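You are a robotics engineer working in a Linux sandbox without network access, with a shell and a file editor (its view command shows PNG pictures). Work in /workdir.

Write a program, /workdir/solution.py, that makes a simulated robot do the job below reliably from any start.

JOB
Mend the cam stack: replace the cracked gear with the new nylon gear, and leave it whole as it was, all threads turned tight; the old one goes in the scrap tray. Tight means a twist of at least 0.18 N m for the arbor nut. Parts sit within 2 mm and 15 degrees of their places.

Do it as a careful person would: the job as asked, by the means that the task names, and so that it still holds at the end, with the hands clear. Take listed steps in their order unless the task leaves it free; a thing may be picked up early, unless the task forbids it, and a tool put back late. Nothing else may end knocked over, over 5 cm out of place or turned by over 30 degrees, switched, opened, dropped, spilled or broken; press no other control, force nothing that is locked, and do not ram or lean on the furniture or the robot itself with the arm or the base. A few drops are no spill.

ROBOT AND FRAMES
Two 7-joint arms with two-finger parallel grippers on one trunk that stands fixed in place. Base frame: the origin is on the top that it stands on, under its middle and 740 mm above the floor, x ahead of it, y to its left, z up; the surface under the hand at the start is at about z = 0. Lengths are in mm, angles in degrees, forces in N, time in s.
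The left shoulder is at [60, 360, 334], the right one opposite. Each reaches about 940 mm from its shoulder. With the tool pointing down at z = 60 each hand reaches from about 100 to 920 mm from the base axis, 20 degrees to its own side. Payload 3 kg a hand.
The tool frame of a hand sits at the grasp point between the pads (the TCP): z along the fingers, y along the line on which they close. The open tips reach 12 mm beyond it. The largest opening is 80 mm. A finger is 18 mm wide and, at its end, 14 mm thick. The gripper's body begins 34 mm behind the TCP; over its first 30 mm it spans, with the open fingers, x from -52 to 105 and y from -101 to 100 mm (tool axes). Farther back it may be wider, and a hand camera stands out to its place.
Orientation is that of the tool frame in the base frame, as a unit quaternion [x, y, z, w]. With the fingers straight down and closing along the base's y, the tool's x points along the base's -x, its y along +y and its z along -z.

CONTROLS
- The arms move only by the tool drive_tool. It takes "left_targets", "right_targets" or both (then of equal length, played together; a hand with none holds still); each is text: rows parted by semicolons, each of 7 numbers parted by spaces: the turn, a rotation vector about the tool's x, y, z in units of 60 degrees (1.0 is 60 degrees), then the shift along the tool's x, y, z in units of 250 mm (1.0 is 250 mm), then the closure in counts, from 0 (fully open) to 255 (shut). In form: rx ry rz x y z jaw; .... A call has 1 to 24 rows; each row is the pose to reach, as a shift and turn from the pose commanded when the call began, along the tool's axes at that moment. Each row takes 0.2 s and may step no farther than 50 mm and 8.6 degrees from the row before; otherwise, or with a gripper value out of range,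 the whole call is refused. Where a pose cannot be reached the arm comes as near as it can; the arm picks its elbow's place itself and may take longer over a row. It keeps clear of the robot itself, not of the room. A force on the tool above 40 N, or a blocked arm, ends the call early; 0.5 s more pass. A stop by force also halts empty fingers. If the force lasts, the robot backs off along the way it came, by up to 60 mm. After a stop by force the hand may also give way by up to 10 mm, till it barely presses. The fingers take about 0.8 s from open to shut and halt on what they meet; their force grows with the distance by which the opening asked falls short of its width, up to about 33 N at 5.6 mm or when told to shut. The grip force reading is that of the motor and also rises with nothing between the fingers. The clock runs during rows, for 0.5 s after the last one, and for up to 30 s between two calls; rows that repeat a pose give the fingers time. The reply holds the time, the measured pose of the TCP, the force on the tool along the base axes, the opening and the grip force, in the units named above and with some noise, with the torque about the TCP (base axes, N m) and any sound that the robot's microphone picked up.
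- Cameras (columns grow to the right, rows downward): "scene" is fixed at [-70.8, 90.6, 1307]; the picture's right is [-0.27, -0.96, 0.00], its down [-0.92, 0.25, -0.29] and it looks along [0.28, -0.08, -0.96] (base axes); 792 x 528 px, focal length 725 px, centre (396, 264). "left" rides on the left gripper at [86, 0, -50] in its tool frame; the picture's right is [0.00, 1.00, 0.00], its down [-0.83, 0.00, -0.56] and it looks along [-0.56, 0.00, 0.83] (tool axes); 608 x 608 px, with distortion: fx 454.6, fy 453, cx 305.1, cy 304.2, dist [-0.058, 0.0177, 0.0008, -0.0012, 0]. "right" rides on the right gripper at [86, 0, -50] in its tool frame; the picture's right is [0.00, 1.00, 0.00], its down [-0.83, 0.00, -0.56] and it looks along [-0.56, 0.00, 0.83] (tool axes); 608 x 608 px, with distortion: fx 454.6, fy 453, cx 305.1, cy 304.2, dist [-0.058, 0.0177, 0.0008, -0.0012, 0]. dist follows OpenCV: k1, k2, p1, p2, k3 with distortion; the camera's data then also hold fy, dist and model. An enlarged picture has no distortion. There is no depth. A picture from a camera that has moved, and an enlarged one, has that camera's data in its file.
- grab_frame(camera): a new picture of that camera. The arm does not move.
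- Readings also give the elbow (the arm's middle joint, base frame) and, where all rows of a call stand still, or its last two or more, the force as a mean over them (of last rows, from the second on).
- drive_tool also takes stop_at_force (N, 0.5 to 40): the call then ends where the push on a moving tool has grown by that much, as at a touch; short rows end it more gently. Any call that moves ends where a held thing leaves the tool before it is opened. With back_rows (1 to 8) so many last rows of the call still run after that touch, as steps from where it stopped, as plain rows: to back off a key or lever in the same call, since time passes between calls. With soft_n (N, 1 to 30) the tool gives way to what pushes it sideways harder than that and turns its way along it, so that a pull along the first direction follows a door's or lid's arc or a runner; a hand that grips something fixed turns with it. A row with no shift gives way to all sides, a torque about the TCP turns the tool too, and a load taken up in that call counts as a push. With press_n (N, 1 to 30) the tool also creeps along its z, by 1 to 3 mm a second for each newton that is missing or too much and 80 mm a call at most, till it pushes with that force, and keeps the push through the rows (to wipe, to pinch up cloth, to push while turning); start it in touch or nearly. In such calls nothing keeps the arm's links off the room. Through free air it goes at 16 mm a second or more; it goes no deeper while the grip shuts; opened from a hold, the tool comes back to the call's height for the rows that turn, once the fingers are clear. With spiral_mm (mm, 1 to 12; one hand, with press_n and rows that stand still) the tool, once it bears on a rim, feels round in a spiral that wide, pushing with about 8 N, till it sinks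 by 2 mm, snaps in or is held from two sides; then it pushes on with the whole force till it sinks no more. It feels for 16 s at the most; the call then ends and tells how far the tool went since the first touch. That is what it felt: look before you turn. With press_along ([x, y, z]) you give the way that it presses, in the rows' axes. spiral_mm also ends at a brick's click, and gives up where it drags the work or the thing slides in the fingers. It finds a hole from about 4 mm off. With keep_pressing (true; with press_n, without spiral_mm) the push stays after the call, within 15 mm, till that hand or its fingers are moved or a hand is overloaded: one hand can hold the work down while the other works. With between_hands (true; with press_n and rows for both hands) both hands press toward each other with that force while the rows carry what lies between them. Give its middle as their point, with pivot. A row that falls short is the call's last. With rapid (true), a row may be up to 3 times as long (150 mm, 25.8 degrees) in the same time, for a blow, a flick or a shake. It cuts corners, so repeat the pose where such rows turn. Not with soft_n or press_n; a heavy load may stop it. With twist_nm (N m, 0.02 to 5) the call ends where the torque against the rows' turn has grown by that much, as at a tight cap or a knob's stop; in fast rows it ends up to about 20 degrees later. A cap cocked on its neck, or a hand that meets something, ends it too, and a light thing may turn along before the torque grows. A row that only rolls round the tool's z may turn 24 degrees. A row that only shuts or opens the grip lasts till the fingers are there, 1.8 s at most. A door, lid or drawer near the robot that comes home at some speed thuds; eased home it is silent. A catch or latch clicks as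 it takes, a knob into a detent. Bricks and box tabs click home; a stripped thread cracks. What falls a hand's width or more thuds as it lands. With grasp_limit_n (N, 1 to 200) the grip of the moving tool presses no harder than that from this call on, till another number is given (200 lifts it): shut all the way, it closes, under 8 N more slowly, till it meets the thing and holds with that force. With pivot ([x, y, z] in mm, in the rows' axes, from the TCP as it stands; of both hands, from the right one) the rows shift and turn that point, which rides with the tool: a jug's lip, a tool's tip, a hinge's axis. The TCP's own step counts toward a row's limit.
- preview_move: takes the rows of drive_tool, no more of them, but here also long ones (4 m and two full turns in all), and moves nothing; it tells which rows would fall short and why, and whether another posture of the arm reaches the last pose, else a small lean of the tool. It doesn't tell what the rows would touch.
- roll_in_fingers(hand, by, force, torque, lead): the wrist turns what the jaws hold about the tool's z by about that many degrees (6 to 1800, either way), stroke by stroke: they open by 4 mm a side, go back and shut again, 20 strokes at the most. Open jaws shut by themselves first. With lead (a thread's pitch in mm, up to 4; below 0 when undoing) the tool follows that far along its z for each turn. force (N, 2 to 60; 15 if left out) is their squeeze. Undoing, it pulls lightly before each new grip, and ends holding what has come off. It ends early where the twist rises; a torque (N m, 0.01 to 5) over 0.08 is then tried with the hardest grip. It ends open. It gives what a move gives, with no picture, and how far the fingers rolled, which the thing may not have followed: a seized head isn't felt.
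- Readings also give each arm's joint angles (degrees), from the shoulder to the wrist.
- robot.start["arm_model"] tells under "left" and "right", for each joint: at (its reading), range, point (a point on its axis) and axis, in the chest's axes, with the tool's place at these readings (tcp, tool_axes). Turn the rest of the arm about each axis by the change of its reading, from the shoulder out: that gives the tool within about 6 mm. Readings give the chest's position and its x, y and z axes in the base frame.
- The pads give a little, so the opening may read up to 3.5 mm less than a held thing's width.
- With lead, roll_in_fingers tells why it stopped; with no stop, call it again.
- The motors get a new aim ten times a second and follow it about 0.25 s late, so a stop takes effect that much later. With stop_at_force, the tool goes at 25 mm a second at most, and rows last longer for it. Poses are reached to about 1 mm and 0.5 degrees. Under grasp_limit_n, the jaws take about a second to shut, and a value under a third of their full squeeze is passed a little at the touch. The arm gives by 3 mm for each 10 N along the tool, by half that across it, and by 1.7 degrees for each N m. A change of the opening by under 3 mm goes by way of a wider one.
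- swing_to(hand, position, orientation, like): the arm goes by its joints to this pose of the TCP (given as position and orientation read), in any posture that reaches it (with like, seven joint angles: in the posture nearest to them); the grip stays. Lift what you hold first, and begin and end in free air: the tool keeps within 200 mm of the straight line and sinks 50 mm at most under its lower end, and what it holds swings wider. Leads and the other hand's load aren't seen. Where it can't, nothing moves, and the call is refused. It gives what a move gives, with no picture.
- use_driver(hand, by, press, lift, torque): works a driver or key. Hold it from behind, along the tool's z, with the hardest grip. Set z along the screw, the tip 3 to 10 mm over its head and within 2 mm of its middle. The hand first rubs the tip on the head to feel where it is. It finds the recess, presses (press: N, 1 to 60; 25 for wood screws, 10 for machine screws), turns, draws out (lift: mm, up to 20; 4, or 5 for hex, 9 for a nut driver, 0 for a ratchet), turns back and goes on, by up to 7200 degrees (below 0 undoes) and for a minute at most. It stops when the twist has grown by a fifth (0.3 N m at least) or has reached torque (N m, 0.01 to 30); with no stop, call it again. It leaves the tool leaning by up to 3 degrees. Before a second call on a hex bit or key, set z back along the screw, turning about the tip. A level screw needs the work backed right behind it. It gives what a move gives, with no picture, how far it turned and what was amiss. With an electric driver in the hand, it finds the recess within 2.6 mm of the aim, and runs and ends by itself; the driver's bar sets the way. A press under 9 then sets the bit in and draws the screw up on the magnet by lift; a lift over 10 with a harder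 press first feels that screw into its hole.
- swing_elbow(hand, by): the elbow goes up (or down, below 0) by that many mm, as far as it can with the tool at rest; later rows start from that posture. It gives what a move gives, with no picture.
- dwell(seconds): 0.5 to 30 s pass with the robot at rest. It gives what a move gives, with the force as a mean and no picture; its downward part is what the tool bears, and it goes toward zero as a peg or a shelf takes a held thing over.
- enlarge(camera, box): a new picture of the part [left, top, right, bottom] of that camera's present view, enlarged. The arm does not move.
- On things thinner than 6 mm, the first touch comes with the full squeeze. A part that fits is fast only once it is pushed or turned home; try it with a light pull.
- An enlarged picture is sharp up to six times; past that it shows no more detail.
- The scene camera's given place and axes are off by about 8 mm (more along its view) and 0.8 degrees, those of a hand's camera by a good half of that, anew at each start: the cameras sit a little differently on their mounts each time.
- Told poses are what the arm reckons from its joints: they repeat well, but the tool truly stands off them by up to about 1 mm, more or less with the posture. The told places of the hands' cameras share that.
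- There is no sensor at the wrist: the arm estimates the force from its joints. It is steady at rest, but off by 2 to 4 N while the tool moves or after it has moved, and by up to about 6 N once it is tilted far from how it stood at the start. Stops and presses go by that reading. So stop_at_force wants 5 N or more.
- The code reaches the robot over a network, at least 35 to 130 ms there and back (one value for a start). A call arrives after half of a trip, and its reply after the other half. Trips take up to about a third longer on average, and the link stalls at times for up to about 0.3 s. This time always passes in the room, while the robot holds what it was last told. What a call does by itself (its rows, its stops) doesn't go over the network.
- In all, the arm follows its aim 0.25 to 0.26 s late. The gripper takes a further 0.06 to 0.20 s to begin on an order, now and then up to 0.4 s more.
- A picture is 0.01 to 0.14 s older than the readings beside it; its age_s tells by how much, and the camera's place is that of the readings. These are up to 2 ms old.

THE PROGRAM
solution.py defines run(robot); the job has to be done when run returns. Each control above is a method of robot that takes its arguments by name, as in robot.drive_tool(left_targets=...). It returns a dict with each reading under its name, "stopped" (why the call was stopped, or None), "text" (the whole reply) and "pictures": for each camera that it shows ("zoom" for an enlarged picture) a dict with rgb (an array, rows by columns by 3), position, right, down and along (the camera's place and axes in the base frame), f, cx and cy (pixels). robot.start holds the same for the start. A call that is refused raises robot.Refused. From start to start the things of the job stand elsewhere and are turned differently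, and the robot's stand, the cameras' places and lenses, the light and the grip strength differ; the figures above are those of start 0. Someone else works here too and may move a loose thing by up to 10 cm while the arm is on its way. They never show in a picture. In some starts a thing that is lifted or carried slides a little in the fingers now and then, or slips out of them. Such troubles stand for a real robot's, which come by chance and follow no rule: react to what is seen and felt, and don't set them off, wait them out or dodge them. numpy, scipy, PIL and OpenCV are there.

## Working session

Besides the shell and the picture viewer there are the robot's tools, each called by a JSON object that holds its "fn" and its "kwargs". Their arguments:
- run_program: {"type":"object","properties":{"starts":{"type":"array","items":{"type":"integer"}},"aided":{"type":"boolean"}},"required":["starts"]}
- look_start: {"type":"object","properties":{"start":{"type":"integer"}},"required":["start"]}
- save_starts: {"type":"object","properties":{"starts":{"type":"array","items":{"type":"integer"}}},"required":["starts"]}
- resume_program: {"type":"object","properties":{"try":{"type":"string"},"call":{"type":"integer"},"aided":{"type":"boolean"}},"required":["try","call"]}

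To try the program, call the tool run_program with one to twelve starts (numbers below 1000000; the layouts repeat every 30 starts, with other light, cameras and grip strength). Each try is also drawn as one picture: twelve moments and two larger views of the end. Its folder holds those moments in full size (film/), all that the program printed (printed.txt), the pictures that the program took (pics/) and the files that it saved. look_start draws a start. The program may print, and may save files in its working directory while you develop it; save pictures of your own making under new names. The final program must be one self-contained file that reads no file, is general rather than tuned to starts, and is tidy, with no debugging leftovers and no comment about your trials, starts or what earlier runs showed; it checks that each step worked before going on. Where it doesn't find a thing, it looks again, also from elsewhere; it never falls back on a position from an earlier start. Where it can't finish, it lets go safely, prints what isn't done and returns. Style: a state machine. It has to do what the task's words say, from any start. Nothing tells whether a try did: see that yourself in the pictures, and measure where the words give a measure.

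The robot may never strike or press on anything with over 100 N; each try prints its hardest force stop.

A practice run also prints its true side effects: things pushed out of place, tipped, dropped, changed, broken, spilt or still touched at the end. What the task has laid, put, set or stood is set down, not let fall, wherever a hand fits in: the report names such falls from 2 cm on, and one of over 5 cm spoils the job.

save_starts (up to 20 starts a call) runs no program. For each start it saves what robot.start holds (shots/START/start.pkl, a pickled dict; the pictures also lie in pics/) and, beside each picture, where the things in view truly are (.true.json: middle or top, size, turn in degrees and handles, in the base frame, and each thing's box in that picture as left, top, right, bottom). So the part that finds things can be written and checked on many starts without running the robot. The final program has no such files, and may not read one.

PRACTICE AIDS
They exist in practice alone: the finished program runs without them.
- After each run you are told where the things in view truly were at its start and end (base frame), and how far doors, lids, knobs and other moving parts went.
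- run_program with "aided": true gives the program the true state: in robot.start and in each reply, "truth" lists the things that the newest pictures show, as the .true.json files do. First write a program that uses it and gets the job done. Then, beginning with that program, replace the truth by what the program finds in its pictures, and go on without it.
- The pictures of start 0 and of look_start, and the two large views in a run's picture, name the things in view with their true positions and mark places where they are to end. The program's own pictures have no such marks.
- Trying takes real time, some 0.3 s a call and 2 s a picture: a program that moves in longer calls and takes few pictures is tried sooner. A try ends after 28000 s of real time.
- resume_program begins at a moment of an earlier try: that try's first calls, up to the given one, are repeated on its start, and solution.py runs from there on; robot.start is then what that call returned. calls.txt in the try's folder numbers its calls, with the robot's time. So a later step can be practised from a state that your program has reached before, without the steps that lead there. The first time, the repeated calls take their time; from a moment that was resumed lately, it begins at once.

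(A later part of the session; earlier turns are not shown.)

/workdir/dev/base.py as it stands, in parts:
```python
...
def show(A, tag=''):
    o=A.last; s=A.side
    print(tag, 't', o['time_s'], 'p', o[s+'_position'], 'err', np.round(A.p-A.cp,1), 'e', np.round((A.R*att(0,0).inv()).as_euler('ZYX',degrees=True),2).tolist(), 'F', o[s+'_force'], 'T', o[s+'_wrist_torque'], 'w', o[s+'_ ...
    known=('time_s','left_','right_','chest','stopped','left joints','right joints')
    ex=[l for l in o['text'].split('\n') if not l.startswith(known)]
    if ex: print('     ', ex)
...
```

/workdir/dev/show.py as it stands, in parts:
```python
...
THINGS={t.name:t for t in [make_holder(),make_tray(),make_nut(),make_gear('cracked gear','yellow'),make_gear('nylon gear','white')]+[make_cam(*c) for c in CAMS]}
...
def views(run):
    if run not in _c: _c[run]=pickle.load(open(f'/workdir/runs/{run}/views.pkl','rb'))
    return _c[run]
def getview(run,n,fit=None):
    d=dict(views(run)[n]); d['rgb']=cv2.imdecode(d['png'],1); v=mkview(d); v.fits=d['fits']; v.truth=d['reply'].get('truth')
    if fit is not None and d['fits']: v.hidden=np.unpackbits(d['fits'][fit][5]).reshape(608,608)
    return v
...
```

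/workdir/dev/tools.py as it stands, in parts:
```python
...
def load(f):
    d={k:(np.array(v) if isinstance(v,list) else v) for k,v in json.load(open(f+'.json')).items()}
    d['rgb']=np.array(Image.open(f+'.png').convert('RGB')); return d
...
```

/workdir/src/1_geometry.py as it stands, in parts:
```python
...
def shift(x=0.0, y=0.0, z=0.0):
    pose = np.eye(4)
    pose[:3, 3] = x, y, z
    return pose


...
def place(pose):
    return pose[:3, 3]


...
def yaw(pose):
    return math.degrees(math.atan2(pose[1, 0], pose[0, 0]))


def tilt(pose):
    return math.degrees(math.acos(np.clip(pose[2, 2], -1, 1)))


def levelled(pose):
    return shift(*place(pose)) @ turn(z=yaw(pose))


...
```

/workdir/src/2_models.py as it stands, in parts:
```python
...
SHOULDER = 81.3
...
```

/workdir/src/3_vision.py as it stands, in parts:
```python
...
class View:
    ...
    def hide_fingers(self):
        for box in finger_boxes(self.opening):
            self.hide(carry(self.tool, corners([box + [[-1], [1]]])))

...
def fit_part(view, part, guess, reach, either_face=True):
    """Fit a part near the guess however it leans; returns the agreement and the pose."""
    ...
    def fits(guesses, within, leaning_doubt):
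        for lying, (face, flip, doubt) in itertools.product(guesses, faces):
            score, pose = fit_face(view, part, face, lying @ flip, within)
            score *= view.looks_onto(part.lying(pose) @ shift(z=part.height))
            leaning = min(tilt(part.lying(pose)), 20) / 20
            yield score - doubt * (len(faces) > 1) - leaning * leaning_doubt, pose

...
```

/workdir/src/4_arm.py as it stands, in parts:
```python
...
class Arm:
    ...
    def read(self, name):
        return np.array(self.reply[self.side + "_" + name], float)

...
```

```bash
cd /workdir; cat dev/debug.py dev/ed.py dev/st.sh dev/lg.sh dev/show.py dev/x_drop.py dev/fake.py; ls runs | tail -20
```

```text
# ======== DEBUG (development only) ========
import pickle, time, traceback
np.set_printoptions(precision=2, suppress=True, linewidth=220)
LOG = open('log.txt', 'w'); VIEWS = []; CUR = {}
def log(*a): print(*a, file=LOG); LOG.flush()
def ps(T): return 'None' if T is None else '(%.1f %.1f %.1f y%.1f t%.1f)' % (*place(T), yaw(T), tilt(T))
class Spy:
    def __init__(s, r): s.r = r; s.start = r.start; s.Refused = r.Refused
    def __getattr__(s, n):
        f = getattr(s.r, n)
        def g(**k):
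            try: o = f(**k)
            except s.Refused as e: log('   REFUSED', n, e); raise
            if n == 'preview_move':
                if 'every row' not in o['text']: log('   preview', o['text'][:260].replace('\n', ' '))
            elif n != 'enlarge':
                sd = k.get('hand') or ('left' if 'left_targets' in k else 'right')
                ex = [l for l in o['text'].split('\n') if not l.startswith(('time_s', 'left', 'right_', 'right j', 'chest', 'stopped', 'truth'))]
                T = np.eye(4); T[:3, :3] = Rotation.from_quat(o[sd + '_orientation']).as_matrix()
                log('   ', n[:5], sd[0], 't%.1f' % o['time_s'], {a[:4]: b for a, b in k.items() if 'targets' not in a and a not in ('hand', 'like', 'orientation', 'position')} or '', o[sd + '_position'], 'h%.1f s%.1f' % (heading_of(T), 180 - tilt(T)), 'F', o[sd + '_force'], 'Tz', o[sd + '_wrist_torque'][2], 'w', o[sd + '_width'], 'q', [round(x) for x in o[sd + '_joint angles']], (o['stopped'] or '')[:200], ex or '')
            return o
        return g
_vi = View.__init__
def vi(s, arm, pic):
    _vi(s, arm, pic); s.n = len(VIEWS); s.fits = []
    VIEWS.append(dict(side=arm.side, reply={k: x for k, x in arm.reply.items() if k not in ('pictures', 'arm_model')}, png=cv2.imencode('.png', s.rgb.astype(np.uint8))[1], tool=s.tool, f=s.focal, c=s.centre, mount=arm.mount, fits=s.fits))
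View.__init__ = vi
def spy_fit(name):
    f = globals()[name]
    def g(view, thing, *a, **k):
        t = time.process_time(); CUR['d'] = CUR.get('d', 0) + 1
        try: r = f(view, thing, *a, **k)
        finally: CUR['d'] -= 1
        if not CUR['d']:
            view.fits.append((name, thing.name, a, k, r, np.packbits(view.hidden))); log('  v%d' % view.n, name, thing.name, '%.2f' % r[0], ps(r[1]), '%.1fs' % (time.process_time() - t))
        return r
    globals()[name] = g
for n in ('fit_part', 'fit_level'): spy_fit(n)
_fp = fit_pose
def fit_pose(*a, **k): CUR['last'] = r = _fp(*a, **k); return r
_oa = Job.on_arbor
def oa(s, view, part, level):
    r = _oa(s, view, part, level); view.fits.append(('fit_face', part.name, (s.bench.seat(level),), {}, CUR['last'], np.packbits(view.hidden)))
    log('  v%d on_arbor' % view.n, part.name, '%.2f rise %.2f' % (r[0], r[1][2, 3]), ps(inv(s.bench.holder.pose) @ CUR['last'][1])); return r
Job.on_arbor = oa
def spy_state(n):
    f = getattr(Job, n)
    def g(s, *a, **k):
        CUR['job'] = s
        if n not in ('choose', 'sight_load', 'sight_top', 'take_nut'): log('==', n, s.arm.load and s.arm.load.name, 't', s.arm.reply['time_s'])
        try: r = f(s, *a, **k)
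        except (Setback, Stuck) as e: log('!!', n, type(e).__name__, e); raise
        if n == 'start': log('mount', step_to(CAMERA_MOUNT, s.arm.mount), ps(s.bench.holder.pose), ps(s.bench.board[0]), s.bench.board[1])
        if n == 'sight_load': g_ = inv(s.arm.hold); log('  grip', r, place(g_), 'h%.1f s%.1f' % (heading_of(g_), 180 - tilt(g_)), 'roll %.1f' % np.degrees(g_[2, 1]))
        if n == 'take_nut': log('  nut rise %.1f' % r)
        return r
    setattr(Job, n, g)
for n in [s.value for s in State if s.value] + ['sight_load', 'sight_top', 'take_nut']: spy_state(n)
_run = run
def run(robot):
    try: _run(Spy(robot))
    except Exception: log(traceback.format_exc()); raise
    finally: pickle.dump(VIEWS, open('views.pkl', 'wb')); print('cpu', round(time.process_time()))
def NUT(job):
    o = job.robot.r.grab_frame(camera=job.arm.side)
    log('  TRUTH', [(t['name'], t['yaw'], t['foot_top_z']) for t in o.get('truth', []) if 'arbor' in t['name']])
import glob
def rep(old,new,n=1):
    hits=[(f,open(f).read()) for f in glob.glob('/workdir/src/*.py')]; hits=[(f,s) for f,s in hits if old in s]
    c=sum(s.count(old) for f,s in hits); assert c==n,(c,old[:80])
    for f,s in hits: open(f,'w').write(s.replace(old,new))
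def between(a,b,new):
    hits=[(f,open(f).read()) for f in glob.glob('/workdir/src/*.py')]; hits=[(f,s) for f,s in hits if a in s]
    assert len(hits)==1 and hits[0][1].count(a)==1,(len(hits),a); f,s=hits[0]; i=s.index(a); j=s.index(b,i+1) if b else len(s)
    open(f,'w').write(s[:i]+new+s[j:])
#!/bin/bash
for s in "$@"; do echo "#### $s"; grep -E "^(==|!!)" runs/${s/_/_start}/log.txt | grep -v "== appraise" | awk '{printf "%s|", $0}' | sed -E 's/== //g; s/ None//g; s/ t ([0-9]+)\.[0-9]+/ \1/g; s/ cam//g; s/arbor //g; s/ gear//g' | cut -c1-1500; echo; done
#!/bin/bash
# usage: lg.sh run_start pattern before after [maxhits]
grep -v "^$" runs/${1/_/_start}/log.txt | sed -E "s/; another posture of the arm reaches the last pose/ +AP/; s/hand would fall short//; s/the force on the tool changed by as much as was asked.*/TOUCH/; s/; the commanded pose is now the measured one//; s/ Tz [-0-9.]+//; s/\{'stop': ([0-9]+)\}/S\1/; s/,//g; s/^ +/ /" | awk '{k=substr($0,1,14)} k==p && $1=="preview"{c++; next} {if(c)print " ...+"c" previews"; c=0; p=k; print}' | grep -m ${5:-1} -B$3 -A$4 -E "$2" | cut -c1-210
# usage: show.py run view,view,... [size] [cols]
exec(open('/workdir/dev/off.py').read())
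THINGS={t.name:t for t in [make_holder(),make_tray(),make_nut(),make_gear('cracked gear','yellow'),make_gear('nylon gear','white')]+[make_cam(*c) for c in CAMS]}
_c={}
def views(run):
    if run not in _c: _c[run]=pickle.load(open(f'/workdir/runs/{run}/views.pkl','rb'))
    return _c[run]
def getview(run,n,fit=None):
    d=dict(views(run)[n]); d['rgb']=cv2.imdecode(d['png'],1); v=mkview(d); v.fits=d['fits']; v.truth=d['reply'].get('truth')
    if fit is not None and d['fits']: v.hidden=np.unpackbits(d['fits'][fit][5]).reshape(608,608)
    return v
def drawn(run,n):
    v=getview(run,n,-1); im=np.clip(v.tone*1.25-55,0,255).astype(np.uint8); y=40
    for name,th,a,k,r,h in v.fits:
        t=THINGS[th]; E=np.vstack(t.underside) if tilt(r[1])>90 else t.edges; v.hidden=np.unpackbits(h).reshape(608,608)
        if name=='fit_face' and r[0]<max(f[4][0] for f in v.fits if f[0]==name): continue
        u=v.project(carry(r[1],E[:,0])); im=dots(im,u[v.shows(u)]); cv2.putText(im,'%s %.2f'%(th,r[0]),(4,y),0,.7,(255,255,0),2); y+=22
    cv2.putText(im,f'{run} v{n}',(4,18),0,.7,(0,255,255),2); return im
if __name__=='__main__':
    items=[(a.split(':')[0].replace('_','_start'),int(n)) for a in sys.argv[3:] for n in a.split(':')[1].split(',')]
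    sheet([drawn(*i) for i in items],int(sys.argv[1]),int(sys.argv[2]))

_follow = Arm.follow
DROP = {}
def follow(s, *legs):
    if not DROP:
        DROP['rng'] = rng = np.random.default_rng(int(s.robot.start['pictures']['scene']['rgb'].sum()) + SEED); DROP['n'] = 0
        DROP['at'] = set(rng.choice(np.arange(1, 15), 3, replace=False).tolist())
    if s.load and len(legs) == 3:
        DROP['n'] += 1
        poses = [p for leg in legs for p in paced(leg, 30)]
        if DROP['n'] in DROP['at'] and len(poses) > 5:
            k = int(DROP['rng'].integers(1, len(poses) - 1))
            if k > 12: s.drive(poses[:k - 6]); poses = poses[k - 6:]; k = 6
            a = s.rows(poses[:k + 2]); s.opening = s.load.width + 5; b = s.rows(poses[:k + 2]); key = list(a)[0]
            s.reply = s.robot.drive_tool(**{key: '; '.join(a[key].split('; ')[:k] + b[key].split('; ')[k:])}); s.aim = Aim(s.pose)
            print('TEST DROP', s.load.name, place(s.pose).round()); log('!! TEST DROP', s.load.name, place(s.pose).round())
            s.set_jaws(0); s.check_load()
    return _follow(s, *legs)
Arm.follow = follow
SEED = 0
exec(open('/workdir/dev/off.py').read())
class R:
    class Refused(Exception): pass
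    def __init__(s,n=9): s.start=pickle.load(open(f'/workdir/shots/{n}/start.pkl','rb'))
def mkjob(hx=270,hy=-30,n=9):
    j=Job(R(n)); b=j.bench; b.board=(shift(hx+25,hy,11),np.array([150,320.])); b.holder.pose=shift(hx,hy,11); b.tray.pose=shift(hx+75,hy-175,11); return j
018_start7
019_start1
019_start11
019_start12
019_start2
019_start7
019_start8
020_start0
020_start11
021_start0
021_start11
022_start0
023_start30
023_start33
023_start34
023_start35
023_start38
023_start39
023_start42
023_start43
```

```bash
cd /workdir; dev/st.sh 023_30 023_33 023_39 | cut -c1-1300; cat dev/off.py; dev/lg.sh 023_33 'Stuck' 12 1
```

```text
#### 023_30
start 0|unscrew 25|park nut 257|!! TEST DROP nut [359. 100. 144.]|!! park Setback the nut slipped out of the fingers|recover 281|search 284|lift_off 301|park black 311|lift_off 336|park green 347|!! TEST DROP green [258.  41. 158.]|!! park Setback the green slipped out of the fingers|recover 357|search 360|lift_off 423|park blue 435|lift_off 469|park red 481|lift_off 512|scrap cracked 525|fetch 543|park nylon 555|fetch 573|mount nylon 588|fetch 617|mount red 632|fetch 658|mount blue 674|fetch 701|fetch 710|mount green 729|!! TEST DROP green [283.  52. 153.]|!! mount Setback the green slipped out of the fingers|recover 737|search 740|!! search Stuck the green is nowhere to be seen|give_up 829|recover 829|retire 834|report 843|

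#### 023_33
start 0|unscrew 25|park nut 260|lift_off 302|park black 312|lift_off 337|park green 347|lift_off 381|park blue 393|lift_off 416|park red 428|lift_off 456|scrap cracked 470|fetch 488|park nylon 518|fetch 532|mount nylon 559|fetch 584|mount red 599|fetch 624|mount blue 636|!! TEST DROP blue [285.  50. 152.]|!! mount Setback the blue slipped out of the fingers|recover 642|search 645|fetch 651|turn_over blue 664|!! TEST DROP blue [ 434. -161.  348.]|!! turn_over Setback the blue slipped out of the fingers|recover 680|search 683|fetch 700|!! fetch Stuck no hand gets at the blue|give_up 700|recover 700|retire 705|report 712|

#### 023_39
start 0|unscrew 26|park nut 313|lift_off 350|park black 361|!! TEST DROP black [203.  62. 157.]|!! park Setback the black slipped out of the fingers|recover 374|search 377|lift_off 392|park green 404|lift_off 435|park blue 447|lift_off 470|park red 484|!! TEST DROP red [241. 226. 158.]|!! park Setback the red slipped out of the fingers|recover 497|search 499|lift_off 515|scrap cracked 528|fetch 544|park nylon 572|fetch 593|!! fetch Setback the nylon is not where it was|recover 614|search 620|fetch 632|park nylon 645|fetch 659|mount nylon 675|!! TEST DROP nylon [268. -15. 303.]|!! mount Setback the nylon slipped out of the fingers|recover 686|search 688|!! search Stuck the nylon is nowhere to be seen|give_up 816|recover 816|retire 824|report 833|

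import glob, pickle, json, sys, time
from PIL import Image
for f in sorted(glob.glob('/workdir/src/[1-9]*.py')): exec(compile(open(f).read(),f,'exec'))
np.set_printoptions(precision=2,suppress=True,linewidth=200)
class FakeArm(Arm):
    def __init__(s,side,reply,mount=None): s.side,s.reply,s.mount=side,reply,CAMERA_MOUNT if mount is None else mount
def mkview(d,arm=None):
    a=arm or FakeArm(d['side'],d['reply'],d.get('mount')); a.reply=d['reply']
    C=d['tool'][:3,:3]@CAMERA_MOUNT[:3,:3]
    return View(a,dict(rgb=d['rgb'],f=d['f'],cx=d['c'][0],cy=d['c'][1],right=C[:,0],down=C[:,1],along=C[:,2]))
def dots(im,uv,col=(255,0,255),r=12):
    im=np.ascontiguousarray(im).astype(np.uint8)
    for u in uv: cv2.circle(im,tuple(np.round(np.clip(u,-2000,2000)*16).astype(int).tolist()),r,col,-1,cv2.LINE_AA,4)
    return im
def sheet(ims,cols,size=None):
    if size: ims=[cv2.resize(i,size if isinstance(size,tuple) else (size,size),interpolation=cv2.INTER_AREA) for i in ims]
    ims=list(ims)
    while len(ims)%cols: ims.append(ims[0]*0)
    Image.fromarray(np.vstack([np.hstack(ims[i:i+cols]) for i in range(0,len(ims),cols)])).save('/tmp/m.png')
 drive r t683.9 S15 [433.6 -160.6 367.9] h-146.4 s0.5 F [-0.2 -0.8 -1.1] w 8.0 q [18 -23 9 137 4 66 -9]  
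== search None t 683.9
 drive l t685.5  [440.5 170.3 369.6] h90.0 s0.2 F [-0.3 -2.9 -0.3] w 62.2 q [27 -23 -1 137 0 66 -63]  
 swing l t686.3  [440.5 170.3 369.6] h90.0 s0.2 F [-0.1 -3.0 -0.5] w 62.2 q [27 -23 -1 137 0 66 -63]  
 drive l t689.5  [399.9 399.8 500.8] h110.1 s0.5 F [1.7 -2.0 1.2] w 62.2 q [13 -40 -13 129 -9 90 -67]  
 drive r t695.1  [276.6 10.0 168.6] h-7.6 s33.5 F [-1.0 -2.1 1.4] w 80.1 q [40 -3 26 152 -59 36 -55]  
 drive r t696.5  [267.9 19.9 157.4] h0.1 s40.2 F [-2.4 -1.1 -0.9] w 80.1 q [41 0 28 152 -74 38 -46]  
 v51 fit_level arbor holder 0.85 (269.2 19.7 10.4 y-0.1 t0.0) 0.0s
 v51 on_arbor blue cam 0.31 rise -0.55 (1.8 0.2 50.4 y-0.3 t0.0)
 drive r t700.5  [370.0 -169.6 340.1] h-20.1 s14.1 F [-1.3 -1.4 -0.1] w 80.1 q [45 -39 -8 155 -20 57 -112]  
 v53 fit_part blue cam 0.79 (432.0 -160.7 21.4 y-91.5 t179.7) 0.4s
== fetch None t 700.5
!! fetch Stuck no hand gets at the blue cam
== give_up None t 700.5
```

```bash
cd /workdir; ls runs/023_start30 runs/023_start30/film; python3 - <<'E'
import pickle
for r,nm in (('023_start30','green'),('023_start39','nylon'),('023_start33','blue')):
    V=pickle.load(open(f'runs/{r}/views.pkl','rb'))
    last=None
    for i,v in enumerate(V):
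        for t in v['reply'].get('truth') or []:
            if nm in t['name']: last=(i,{k:t[k] for k in t if k not in ('box',)})
    print(r,len(V),last)
E
```

```text
runs/023_start30:
calls.txt
film
film.png
log.txt
pics
printed.txt
solution.py
views.pkl

runs/023_start30/film:
00_0s.png
01_18s.png
02_42s.png
03_119s.png
04_254s.png
05_301s.png
06_374s.png
07_442s.png
08_519s.png
09_611s.png
10_757s.png
11_843s.png
023_start30 124 None
023_start39 134 (133, {'name': 'nylon gear', 'centre': [-61.0, 237.0, 9.0], 'size': [52.0, 52.0, 18.0], 'yaw': 142.0, 'tilt': 0, 'foot_top_z': [0.0, 18.0]})
023_start33 54 None
```

View /workdir/runs/023_start30/film.png

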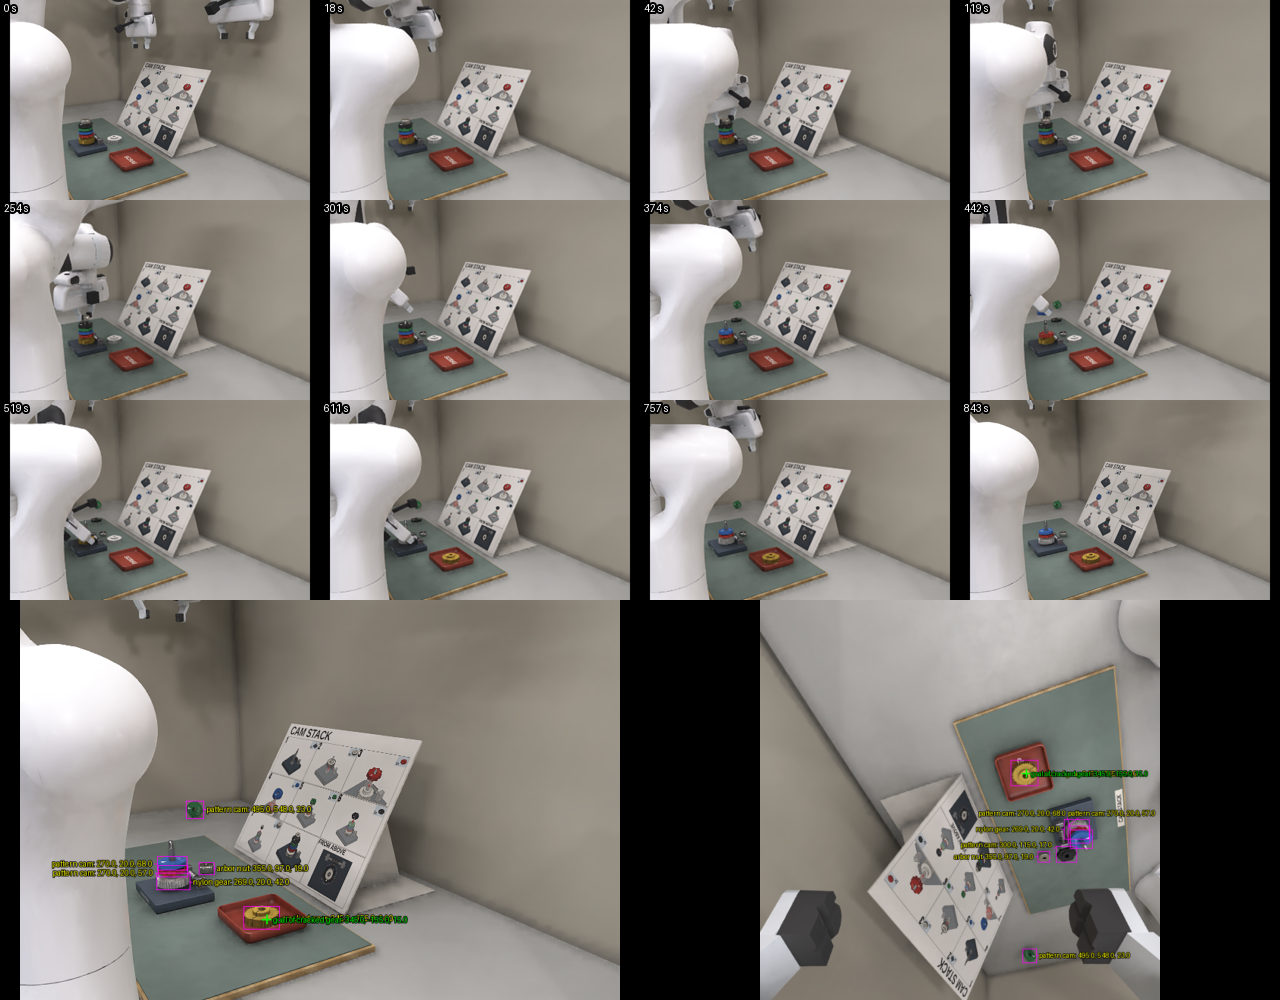

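```bash
cd /workdir; for d in runs/0{0,1}*_start*; do if grep -q "slipped" $d/log.txt 2>/dev/null && ! grep -q "TEST DROP" $d/log.txt; then echo "### $d"; grep -B2 -A14 "slipped" $d/log.txt | grep -E "slipped|left the|leaves|fit_part|on_arbor" | cut -c1-230 | head -8; fi; done; ls -d runs/0{0,1}*_start* | wc -l
```

```text
### runs/015_start7
    drive r t491.5  [325.2, 251.0, 152.7] h27.6 s40.3 F [-0.8, 0.5, -2.1] Tz -0.07 w 0.0 q [46, 30, 24, 113, -87, 33, -69] stopped in row 11 (right hand): the held thing left the tool; the commanded pose is now the measured one ['
!! mount Setback the red cam slipped out of the fingers
  v45 on_arbor red cam 0.21 rise -0.31 (2.1 0.1 39.7 y-0.9 t0.0)
  v47 fit_part red cam 0.18 (395.1 -112.3 15.5 y169.2 t46.3) 0.7s
  v48 fit_part red cam 0.25 (348.6 -146.3 34.5 y28.0 t44.1) 0.7s
  v49 fit_part red cam 0.39 (342.7 -41.3 14.0 y5.5 t126.8) 0.7s
  v51 fit_part red cam 0.33 (293.0 -115.6 9.1 y-102.7 t125.6) 0.7s
  v52 fit_part red cam 0.21 (363.5 -66.9 24.3 y102.4 t11.2) 0.6s
### runs/016_start1
    drive r t706.0  [442.3, 123.4, 122.2] h-25.8 s40.0 F [0.3, -0.2, -1.2] Tz -0.05 w 0.0 q [47, 31, 14, 111, -62, 56, -50] stopped in row 8 (right hand): the held thing left the tool; the commanded pose is now the measured one 
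!! mount Setback the arbor nut slipped out of the fingers
  v67 on_arbor arbor nut 0.12 rise 0.05 (2.7 0.6 84.0 y-2.5 t0.0)
  v69 fit_part arbor nut 0.26 (347.9 67.3 12.3 y-0.0 t0.0) 0.4s
  v70 fit_part arbor nut 0.21 (348.1 100.7 20.7 y0.0 t0.0) 0.4s
  v71 fit_part arbor nut 0.24 (358.0 -59.9 5.2 y-0.0 t0.0) 0.5s
  v73 fit_part arbor nut 0.25 (424.7 -126.0 51.6 y-0.0 t42.0) 0.4s
### runs/019_start12
    drive r t277.5  [368.2, 160.4, 144.0] h-109.0 s0.4 F [1.4, -0.4, 0.2] Tz 0.04 w 0.0 q [39, 26, 21, 115, -14, 42, -3] stopped in row 10 (right hand): the held thing left the tool; the commanded pose is now the measured one ['he
!! park Setback the arbor nut slipped out of the fingers
  v12 on_arbor arbor nut 0.13 rise -2.08 (2.1 0.2 81.9 y-0.0 t0.0)
  v14 fit_part arbor nut 0.21 (308.5 99.3 15.8 y-0.0 t0.0) 0.3s
  v15 fit_part arbor nut 0.68 (351.9 152.8 3.9 y0.0 t0.0) 0.3s
    drive r t701.4  [269.1, 309.2, 168.3] h172.5 s35.8 F [0.4, 1.3, -0.6] Tz 0.1 w 0.0 q [72, 45, -11, 77, 43, 76, 54] stopped in row 10 (right hand): the held thing left the tool; the commanded pose is now the measured one ['hear
!! mount Setback the green cam slipped out of the fingers
  v63 on_arbor green cam 0.36 rise -2.39 (2.3 0.2 59.6 y-0.4 t0.0)
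52
```

```bash
cd /workdir; for d in 015_start7 016_start1 019_start12; do echo "### $d"; sed -n '/slipped/,$p' runs/$d/log.txt | grep -E "^(==|!!)|fit_part.* 0\.[5-9][0-9] " | cut -c1-150 | head -${N:-12}; done; tail -30 runs/019_start12/log.txt | cut -c1-200
```

```text
### 015_start7
!! mount Setback the red cam slipped out of the fingers
== recover None t 491.5
== search None t 494.3
  v55 fit_part red cam 0.98 (327.1 302.9 10.3 y43.9 t0.5) 0.1s
== fetch None t 512.5
  v56 fit_part red cam 0.98 (326.7 303.3 10.8 y43.9 t0.1) 0.1s
!! fetch Setback the red cam slipped out of the fingers
== recover None t 524.2
== search None t 529.7
  v67 fit_part red cam 0.98 (327.0 302.8 10.0 y48.4 t0.3) 0.1s
== fetch None t 549.5
  v68 fit_part red cam 0.98 (326.9 303.4 10.6 y48.4 t0.3) 0.1s
### 016_start1
!! mount Setback the arbor nut slipped out of the fingers
== recover None t 706.0
== search None t 709.0
!! search Stuck the arbor nut is nowhere to be seen
== give_up None t 777.1
== recover None t 777.1
== retire None t 781.4
== report None t 789.8
### 019_start12
!! park Setback the arbor nut slipped out of the fingers
== recover None t 277.5
== search None t 280.2
  v15 fit_part arbor nut 0.68 (351.9 152.8 3.9 y0.0 t0.0) 0.3s
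== appraise None t 290.7
== lift_off None t 295.4
  v17 fit_part black cam 0.94 (268.1 69.6 127.2 y-0.1 t0.4) 0.2s
== park black cam t 305.7
  v18 fit_part black cam 0.88 (399.8 292.6 10.9 y15.0 t0.4) 0.4s
== appraise None t 323.9
== lift_off None t 329.4
  v20 fit_part green cam 0.94 (268.5 69.4 126.6 y-0.1 t0.2) 0.2s
  grip True [-0.95 -0.05 16.33] h-0.0 s40.2 roll -0.4
== mount black cam t 786.4
    swing r t787.6 {'by': 200} [399.1, 292.7, 62.3] h15.1 s39.8 F [-0.3, 0.4, -1.9] Tz -0.4 w 46.0 q [75, 49, -13, 93, -59, 26, -74]  ['right hand out of reach, approached as far as the arm can: row 1
    drive r t792.3  [266.8, 69.4, 144.5] h-0.4 s40.3 F [-0.4, 0.7, -0.9] Tz -0.08 w 45.6 q [83, 8, -11, 143, -71, 39, -46]  
  v79 fit_part black cam 0.92 (267.8 69.4 127.5 y6.0 t0.4) 0.1s
  grip True [-0.89  0.06 17.03] h-6.4 s40.0 roll -0.4
  v80 fit_level arbor holder 0.93 (268.3 69.5 10.3 y-0.2 t0.0) 0.0s
    drive r t793.8  [266.4, 69.6, 134.0] h-6.5 s40.1 F [0.4, 0.3, 0.0] Tz -0.12 w 45.6 q [83, 10, -10, 141, -66, 42, -44]  
    drive r t794.9  [266.5, 69.7, 127.5] h-6.5 s40.1 F [0.3, 0.0, -0.5] Tz -0.08 w 45.6 q [87, 12, -14, 141, -66, 40, -44]  
    drive r t797.4 {'stop': 7} [266.4, 69.6, 115.0] h-6.4 s40.1 F [-0.1, 0.2, -1.4] Tz -0.18 w 45.6 q [87, 14, -14, 140, -67, 40, -42]  
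    drive r t800.0 {'stop': 7} [267.5, 69.5, 103.8] h-6.4 s40.1 F [0.8, 0.5, -1.0] Tz -0.15 w 45.6 q [87, 16, -14, 140, -68, 39, -40]  
    drive r t800.9 {'stop': 7} [267.5, 69.6, 102.1] h-6.4 s40.1 F [0.6, 0.4, -1.5] Tz -0.14 w 45.6 q [87, 16, -14, 140, -68, 38, -40]  
    drive r t802.1 {'stop': 7} [267.6, 69.8, 100.8] h-6.4 s40.1 F [0.8, -0.5, 1.2] Tz -0.15 w 45.6 q [87, 16, -14, 140, -68, 38, -40]  
    drive r t803.4  [267.5, 69.5, 99.9] h-6.5 s40.0 F [0.6, -0.1, -2.0] Tz -0.21 w 53.4 q [87, 16, -14, 140, -69, 38, -39]  
    drive r t805.1  [267.7, 69.3, 151.1] h-6.5 s40.0 F [-1.0, -0.5, -2.4] Tz -0.28 w 53.4 q [86, 8, -13, 142, -64, 42, -46]  
== appraise None t 805.1
    drive r t807.0  [267.8, 69.3, 157.1] h-0.1 s40.1 F [0.1, -0.6, -1.0] Tz -0.23 w 79.6 q [85, 6, -14, 143, -69, 40, -49]  
  v81 fit_level arbor holder 0.81 (268.5 69.5 10.4 y-0.2 t0.0) 0.0s
  v81 on_arbor black cam 0.91 rise 0.31 (-0.0 0.1 73.3 y0.0 t0.0)
== fetch None t 807.0
!! fetch Stuck no hand gets at the arbor nut
== give_up None t 807.0
== recover None t 807.0
    drive r t810.7  [267.7, 69.4, 157.0] h-0.1 s40.1 F [0.2, -0.5, -1.0] Tz -0.25 w 79.6 q [85, 6, -14, 143, -69, 40, -49]  
    drive r t812.4 {'stop': 15} [267.2, 69.3, 177.4] h-0.1 s40.1 F [0.2, -0.6, -2.0] Tz -0.31 w 79.6 q [85, 3, -13, 144, -67, 41, -52]  
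== retire None t 812.4
    drive r t817.1  [440.2, -170.8, 369.5] h-89.8 s0.3 F [-0.2, -0.3, 0.4] Tz -0.06 w 79.6 q [58, -26, -28, 136, -13, 68, -53]  
    swing r t818.9  [439.9, -170.4, 370.0] h-89.9 s0.3 F [0.3, -0.9, 1.0] Tz 0.16 w 79.6 q [27, -23, 0, 137, 0, 66, -64]  
    drive r t822.2  [399.3, -399.0, 500.9] h-109.9 s0.4 F [1.1, -0.6, 0.0] Tz -0.09 w 79.6 q [13, -40, -13, 129, -9, 90, -67]  
== report None t 822.2
```

```bash
cd /workdir; python3 - <<'E'
import pickle
for r,nm in (('016_start1','arbor nut'),('019_start12','arbor nut')):
    V=pickle.load(open(f'runs/{r}/views.pkl','rb'))
    last=None
    for i,v in enumerate(V):
        for t in v['reply'].get('truth') or []:
            if nm in t['name']: last=(i,{k:t[k] for k in t if k not in ('box',)})
    print(r,len(V),last)
E
sed -n '/green cam slipped/,$p' runs/019_start12/log.txt | grep -E "^(==|!!)|fit_part" | cut -c1-150 | head -12
```

```text
016_start1 124 (123, {'name': 'arbor nut', 'centre': [490.0, 159.0, 19.0], 'size': [28.0, 28.0, 15.0], 'yaw': 124.0, 'tilt': 180, 'foot_top_z': [11.0, 26.0]})
019_start12 82 (81, {'name': 'arbor nut', 'centre': [355.0, 146.0, 19.0], 'size': [28.0, 28.0, 15.0], 'yaw': -109.0, 'tilt': 0, 'foot_top_z': [11.0, 26.0]})
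!! mount Setback the green cam slipped out of the fingers
== recover None t 701.4
== search None t 704.1
  v65 fit_part green cam 0.22 (301.3 29.9 23.5 y-118.6 t6.5) 1.2s
  v66 fit_part green cam 0.33 (299.5 -66.8 2.3 y60.0 t50.8) 1.3s
  v68 fit_part green cam 0.30 (358.5 156.1 -11.9 y93.2 t49.2) 1.1s
  v69 fit_part green cam 0.31 (368.9 -166.5 9.0 y126.5 t136.1) 1.2s
  v71 fit_part green cam 0.95 (269.1 317.0 9.5 y170.2 t0.3) 0.4s
== fetch None t 731.0
  v72 fit_part green cam 0.95 (269.7 318.2 10.8 y170.1 t0.4) 0.4s
  v73 fit_part green cam 0.88 (269.5 317.9 45.3 y170.2 t0.9) 0.2s
== mount green cam t 748.8
```

```bash
cd /workdir; dev/lg.sh 023_42 'v27' 3 8; dev/lg.sh 023_35 'v56' 1 3; cat > /tmp/t1.py <<'E'
__name__='m'
exec(open('/workdir/dev/show.py').read())
for run,n,nm in (('023_start35',56,'blue cam'),('023_start42',27,'cracked gear')):
    v=getview(run,n,0)
    H=levelled(v.fits[0][4][1])
    for hid in (1,None):
        v=getview(run,n,hid)
        if hid is None: v.hide_fingers()
        for dz in (0,5,12):
            t=time.time(); s,p=fit_part(v,THINGS[nm],H@shift(z=SHOULDER+dz),14); q=inv(H)@p
            print(run,hid,dz,round(s,2),place(q),round(yaw(q)),round(tilt(q)),round(time.time()-t,1))
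    print([ (t['name'],t['centre'],t['tilt'],t['yaw']) for t in v.truth if t['centre'][2]>80])
E
python3 /tmp/t1.py
```

```text
 drive r t479.2 S15 [267.2 69.1 320.0] h-0.2 s40.1 F [-0.9 1.6 0.4] w 8.0 q [70 -14 4 142 -50 53 -74]  
== search None t 479.2
 drive r t482.3  [268.2 68.6 156.5] h-0.1 s40.2 F [-0.9 1.8 0.8] w 79.6 q [66 6 6 143 -71 41 -48]  
 v27 fit_level arbor holder 0.81 (269.1 69.5 10.7 y-0.1 t0.0) 0.0s
 v27 on_arbor cracked gear 0.56 rise 58.63 (-1.1 0.9 80.6 y-3.7 t0.1)
 drive r t485.8  [370.4 -170.0 339.3] h-20.0 s13.9 F [-0.6 1.3 -0.9] w 79.6 q [61 -41 -23 154 -31 62 -103]  
 v29 fit_part cracked gear 0.29 (348.0 -206.7 15.5 y117.4 t6.7) 0.9s
 v30 fit_part cracked gear 0.19 (292.1 45.9 14.8 y0.2 t2.3) 0.9s
 swing r t489.1 {'by': 200} [370.6 -169.8 339.6] h-20.0 s14.0 F [-0.9 1.3 -0.3] w 79.6 q [55 -40 -17 154 -27 60 -106]  ['right hand out of reach approached as far as the arm can: row 1']
 drive r t491.8  [339.8 19.9 339.4] h19.8 s20.1 F [-0.3 0.8 -0.1] w 79.6 q [71 -21 -14 144 -26 43 -126]  
 v32 fit_part cracked gear 0.29 (252.7 72.4 64.5 y22.7 t9.5) 1.0s
 v33 fit_part cracked gear 0.30 (252.7 72.3 64.5 y22.7 t9.8) 1.1s
 drive r t655.6  [269.5 119.5 157.6] h-0.4 s40.1 F [-0.2 -1.0 -0.2] w 80.0 q [82 12 -8 134 -64 42 -52]  
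 v56 fit_level arbor holder 0.79 (269.8 119.5 11.0 y-0.0 t0.0) 0.0s
 v56 on_arbor blue cam 0.34 rise -1.06 (-1.4 -2.0 49.9 y-15.5 t0.0)
 drive r t659.3  [371.1 -169.7 339.0] h-20.0 s13.9 F [0.3 -1.5 0.0] w 80.0 q [69 -44 -30 154 -36 65 -99]  
 v58 fit_part blue cam 0.19 (295.8 93.2 3.2 y57.0 t6.2) 1.3s
023_start35 1 0 0.57 [-2.39  1.13 90.16] 20 47 1.6
023_start35 1 5 0.56 [-2.4   1.12 90.2 ] 20 47 1.2
023_start35 1 12 0.57 [-2.39  1.14 90.15] 19 47 1.3
023_start35 None 0 0.93 [-1.52 -0.03 90.32] 8 54 1.2
023_start35 None 5 0.93 [-1.52 -0.03 90.32] 8 54 1.1
023_start35 None 12 0.93 [-1.51 -0.03 90.33] 8 54 1.2Traceback (most recent call last):
  File "/tmp/t1.py", line 12, in <module>
    print([ (t['name'],t['centre'],t['tilt'],t['yaw']) for t in v.truth if t['centre'][2]>80])
                                                                           ~^^^^^^^^^^
KeyError: 'centre'
```

```bash
cd /workdir; sed -i "s/if t\['centre'\]\[2\]>80/if t.get('centre',[0,0,0])[2]>80/" /tmp/t1.py; python3 /tmp/t1.py; grep -n "def strays\|def recognise" src/*.py
```

```text
023_start35 1 0 0.57 [-2.39  1.13 90.16] 20 47 1.7
023_start35 1 5 0.56 [-2.4   1.12 90.2 ] 20 47 1.9
023_start35 1 12 0.57 [-2.39  1.14 90.15] 19 47 3.1
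023_start35 None 0 0.93 [-1.52 -0.03 90.32] 8 54 5.5
023_start35 None 5 0.93 [-1.52 -0.03 90.32] 8 54 2.2
023_start35 None 12 0.93 [-1.51 -0.03 90.33] 8 54 4.1
[('pattern cam', [271.0, 116.0, 105.0], 54, -111.0), ('cam stack leaflet', [564.0, 200.0, 133.0], 0, -89.0)]
023_start42 1 0 0.76 [-0.49  0.09 80.8 ] 27 5 3.4
023_start42 1 5 0.76 [-0.49  0.09 80.81] 27 5 2.5
023_start42 1 12 0.76 [-0.43  0.08 80.91] 17 5 1.8
023_start42 None 0 0.78 [-0.49  0.06 80.79] 27 5 1.1
023_start42 None 5 0.78 [-0.5   0.07 80.77] 27 5 1.2
023_start42 None 12 0.78 [-0.49  0.06 80.79] 27 5 1.1
[('cracked gear', [268.0, 70.0, 100.0], 5, -63.0), ('cam stack leaflet', [565.0, 78.0, 133.0], 0, -91.0)]
```

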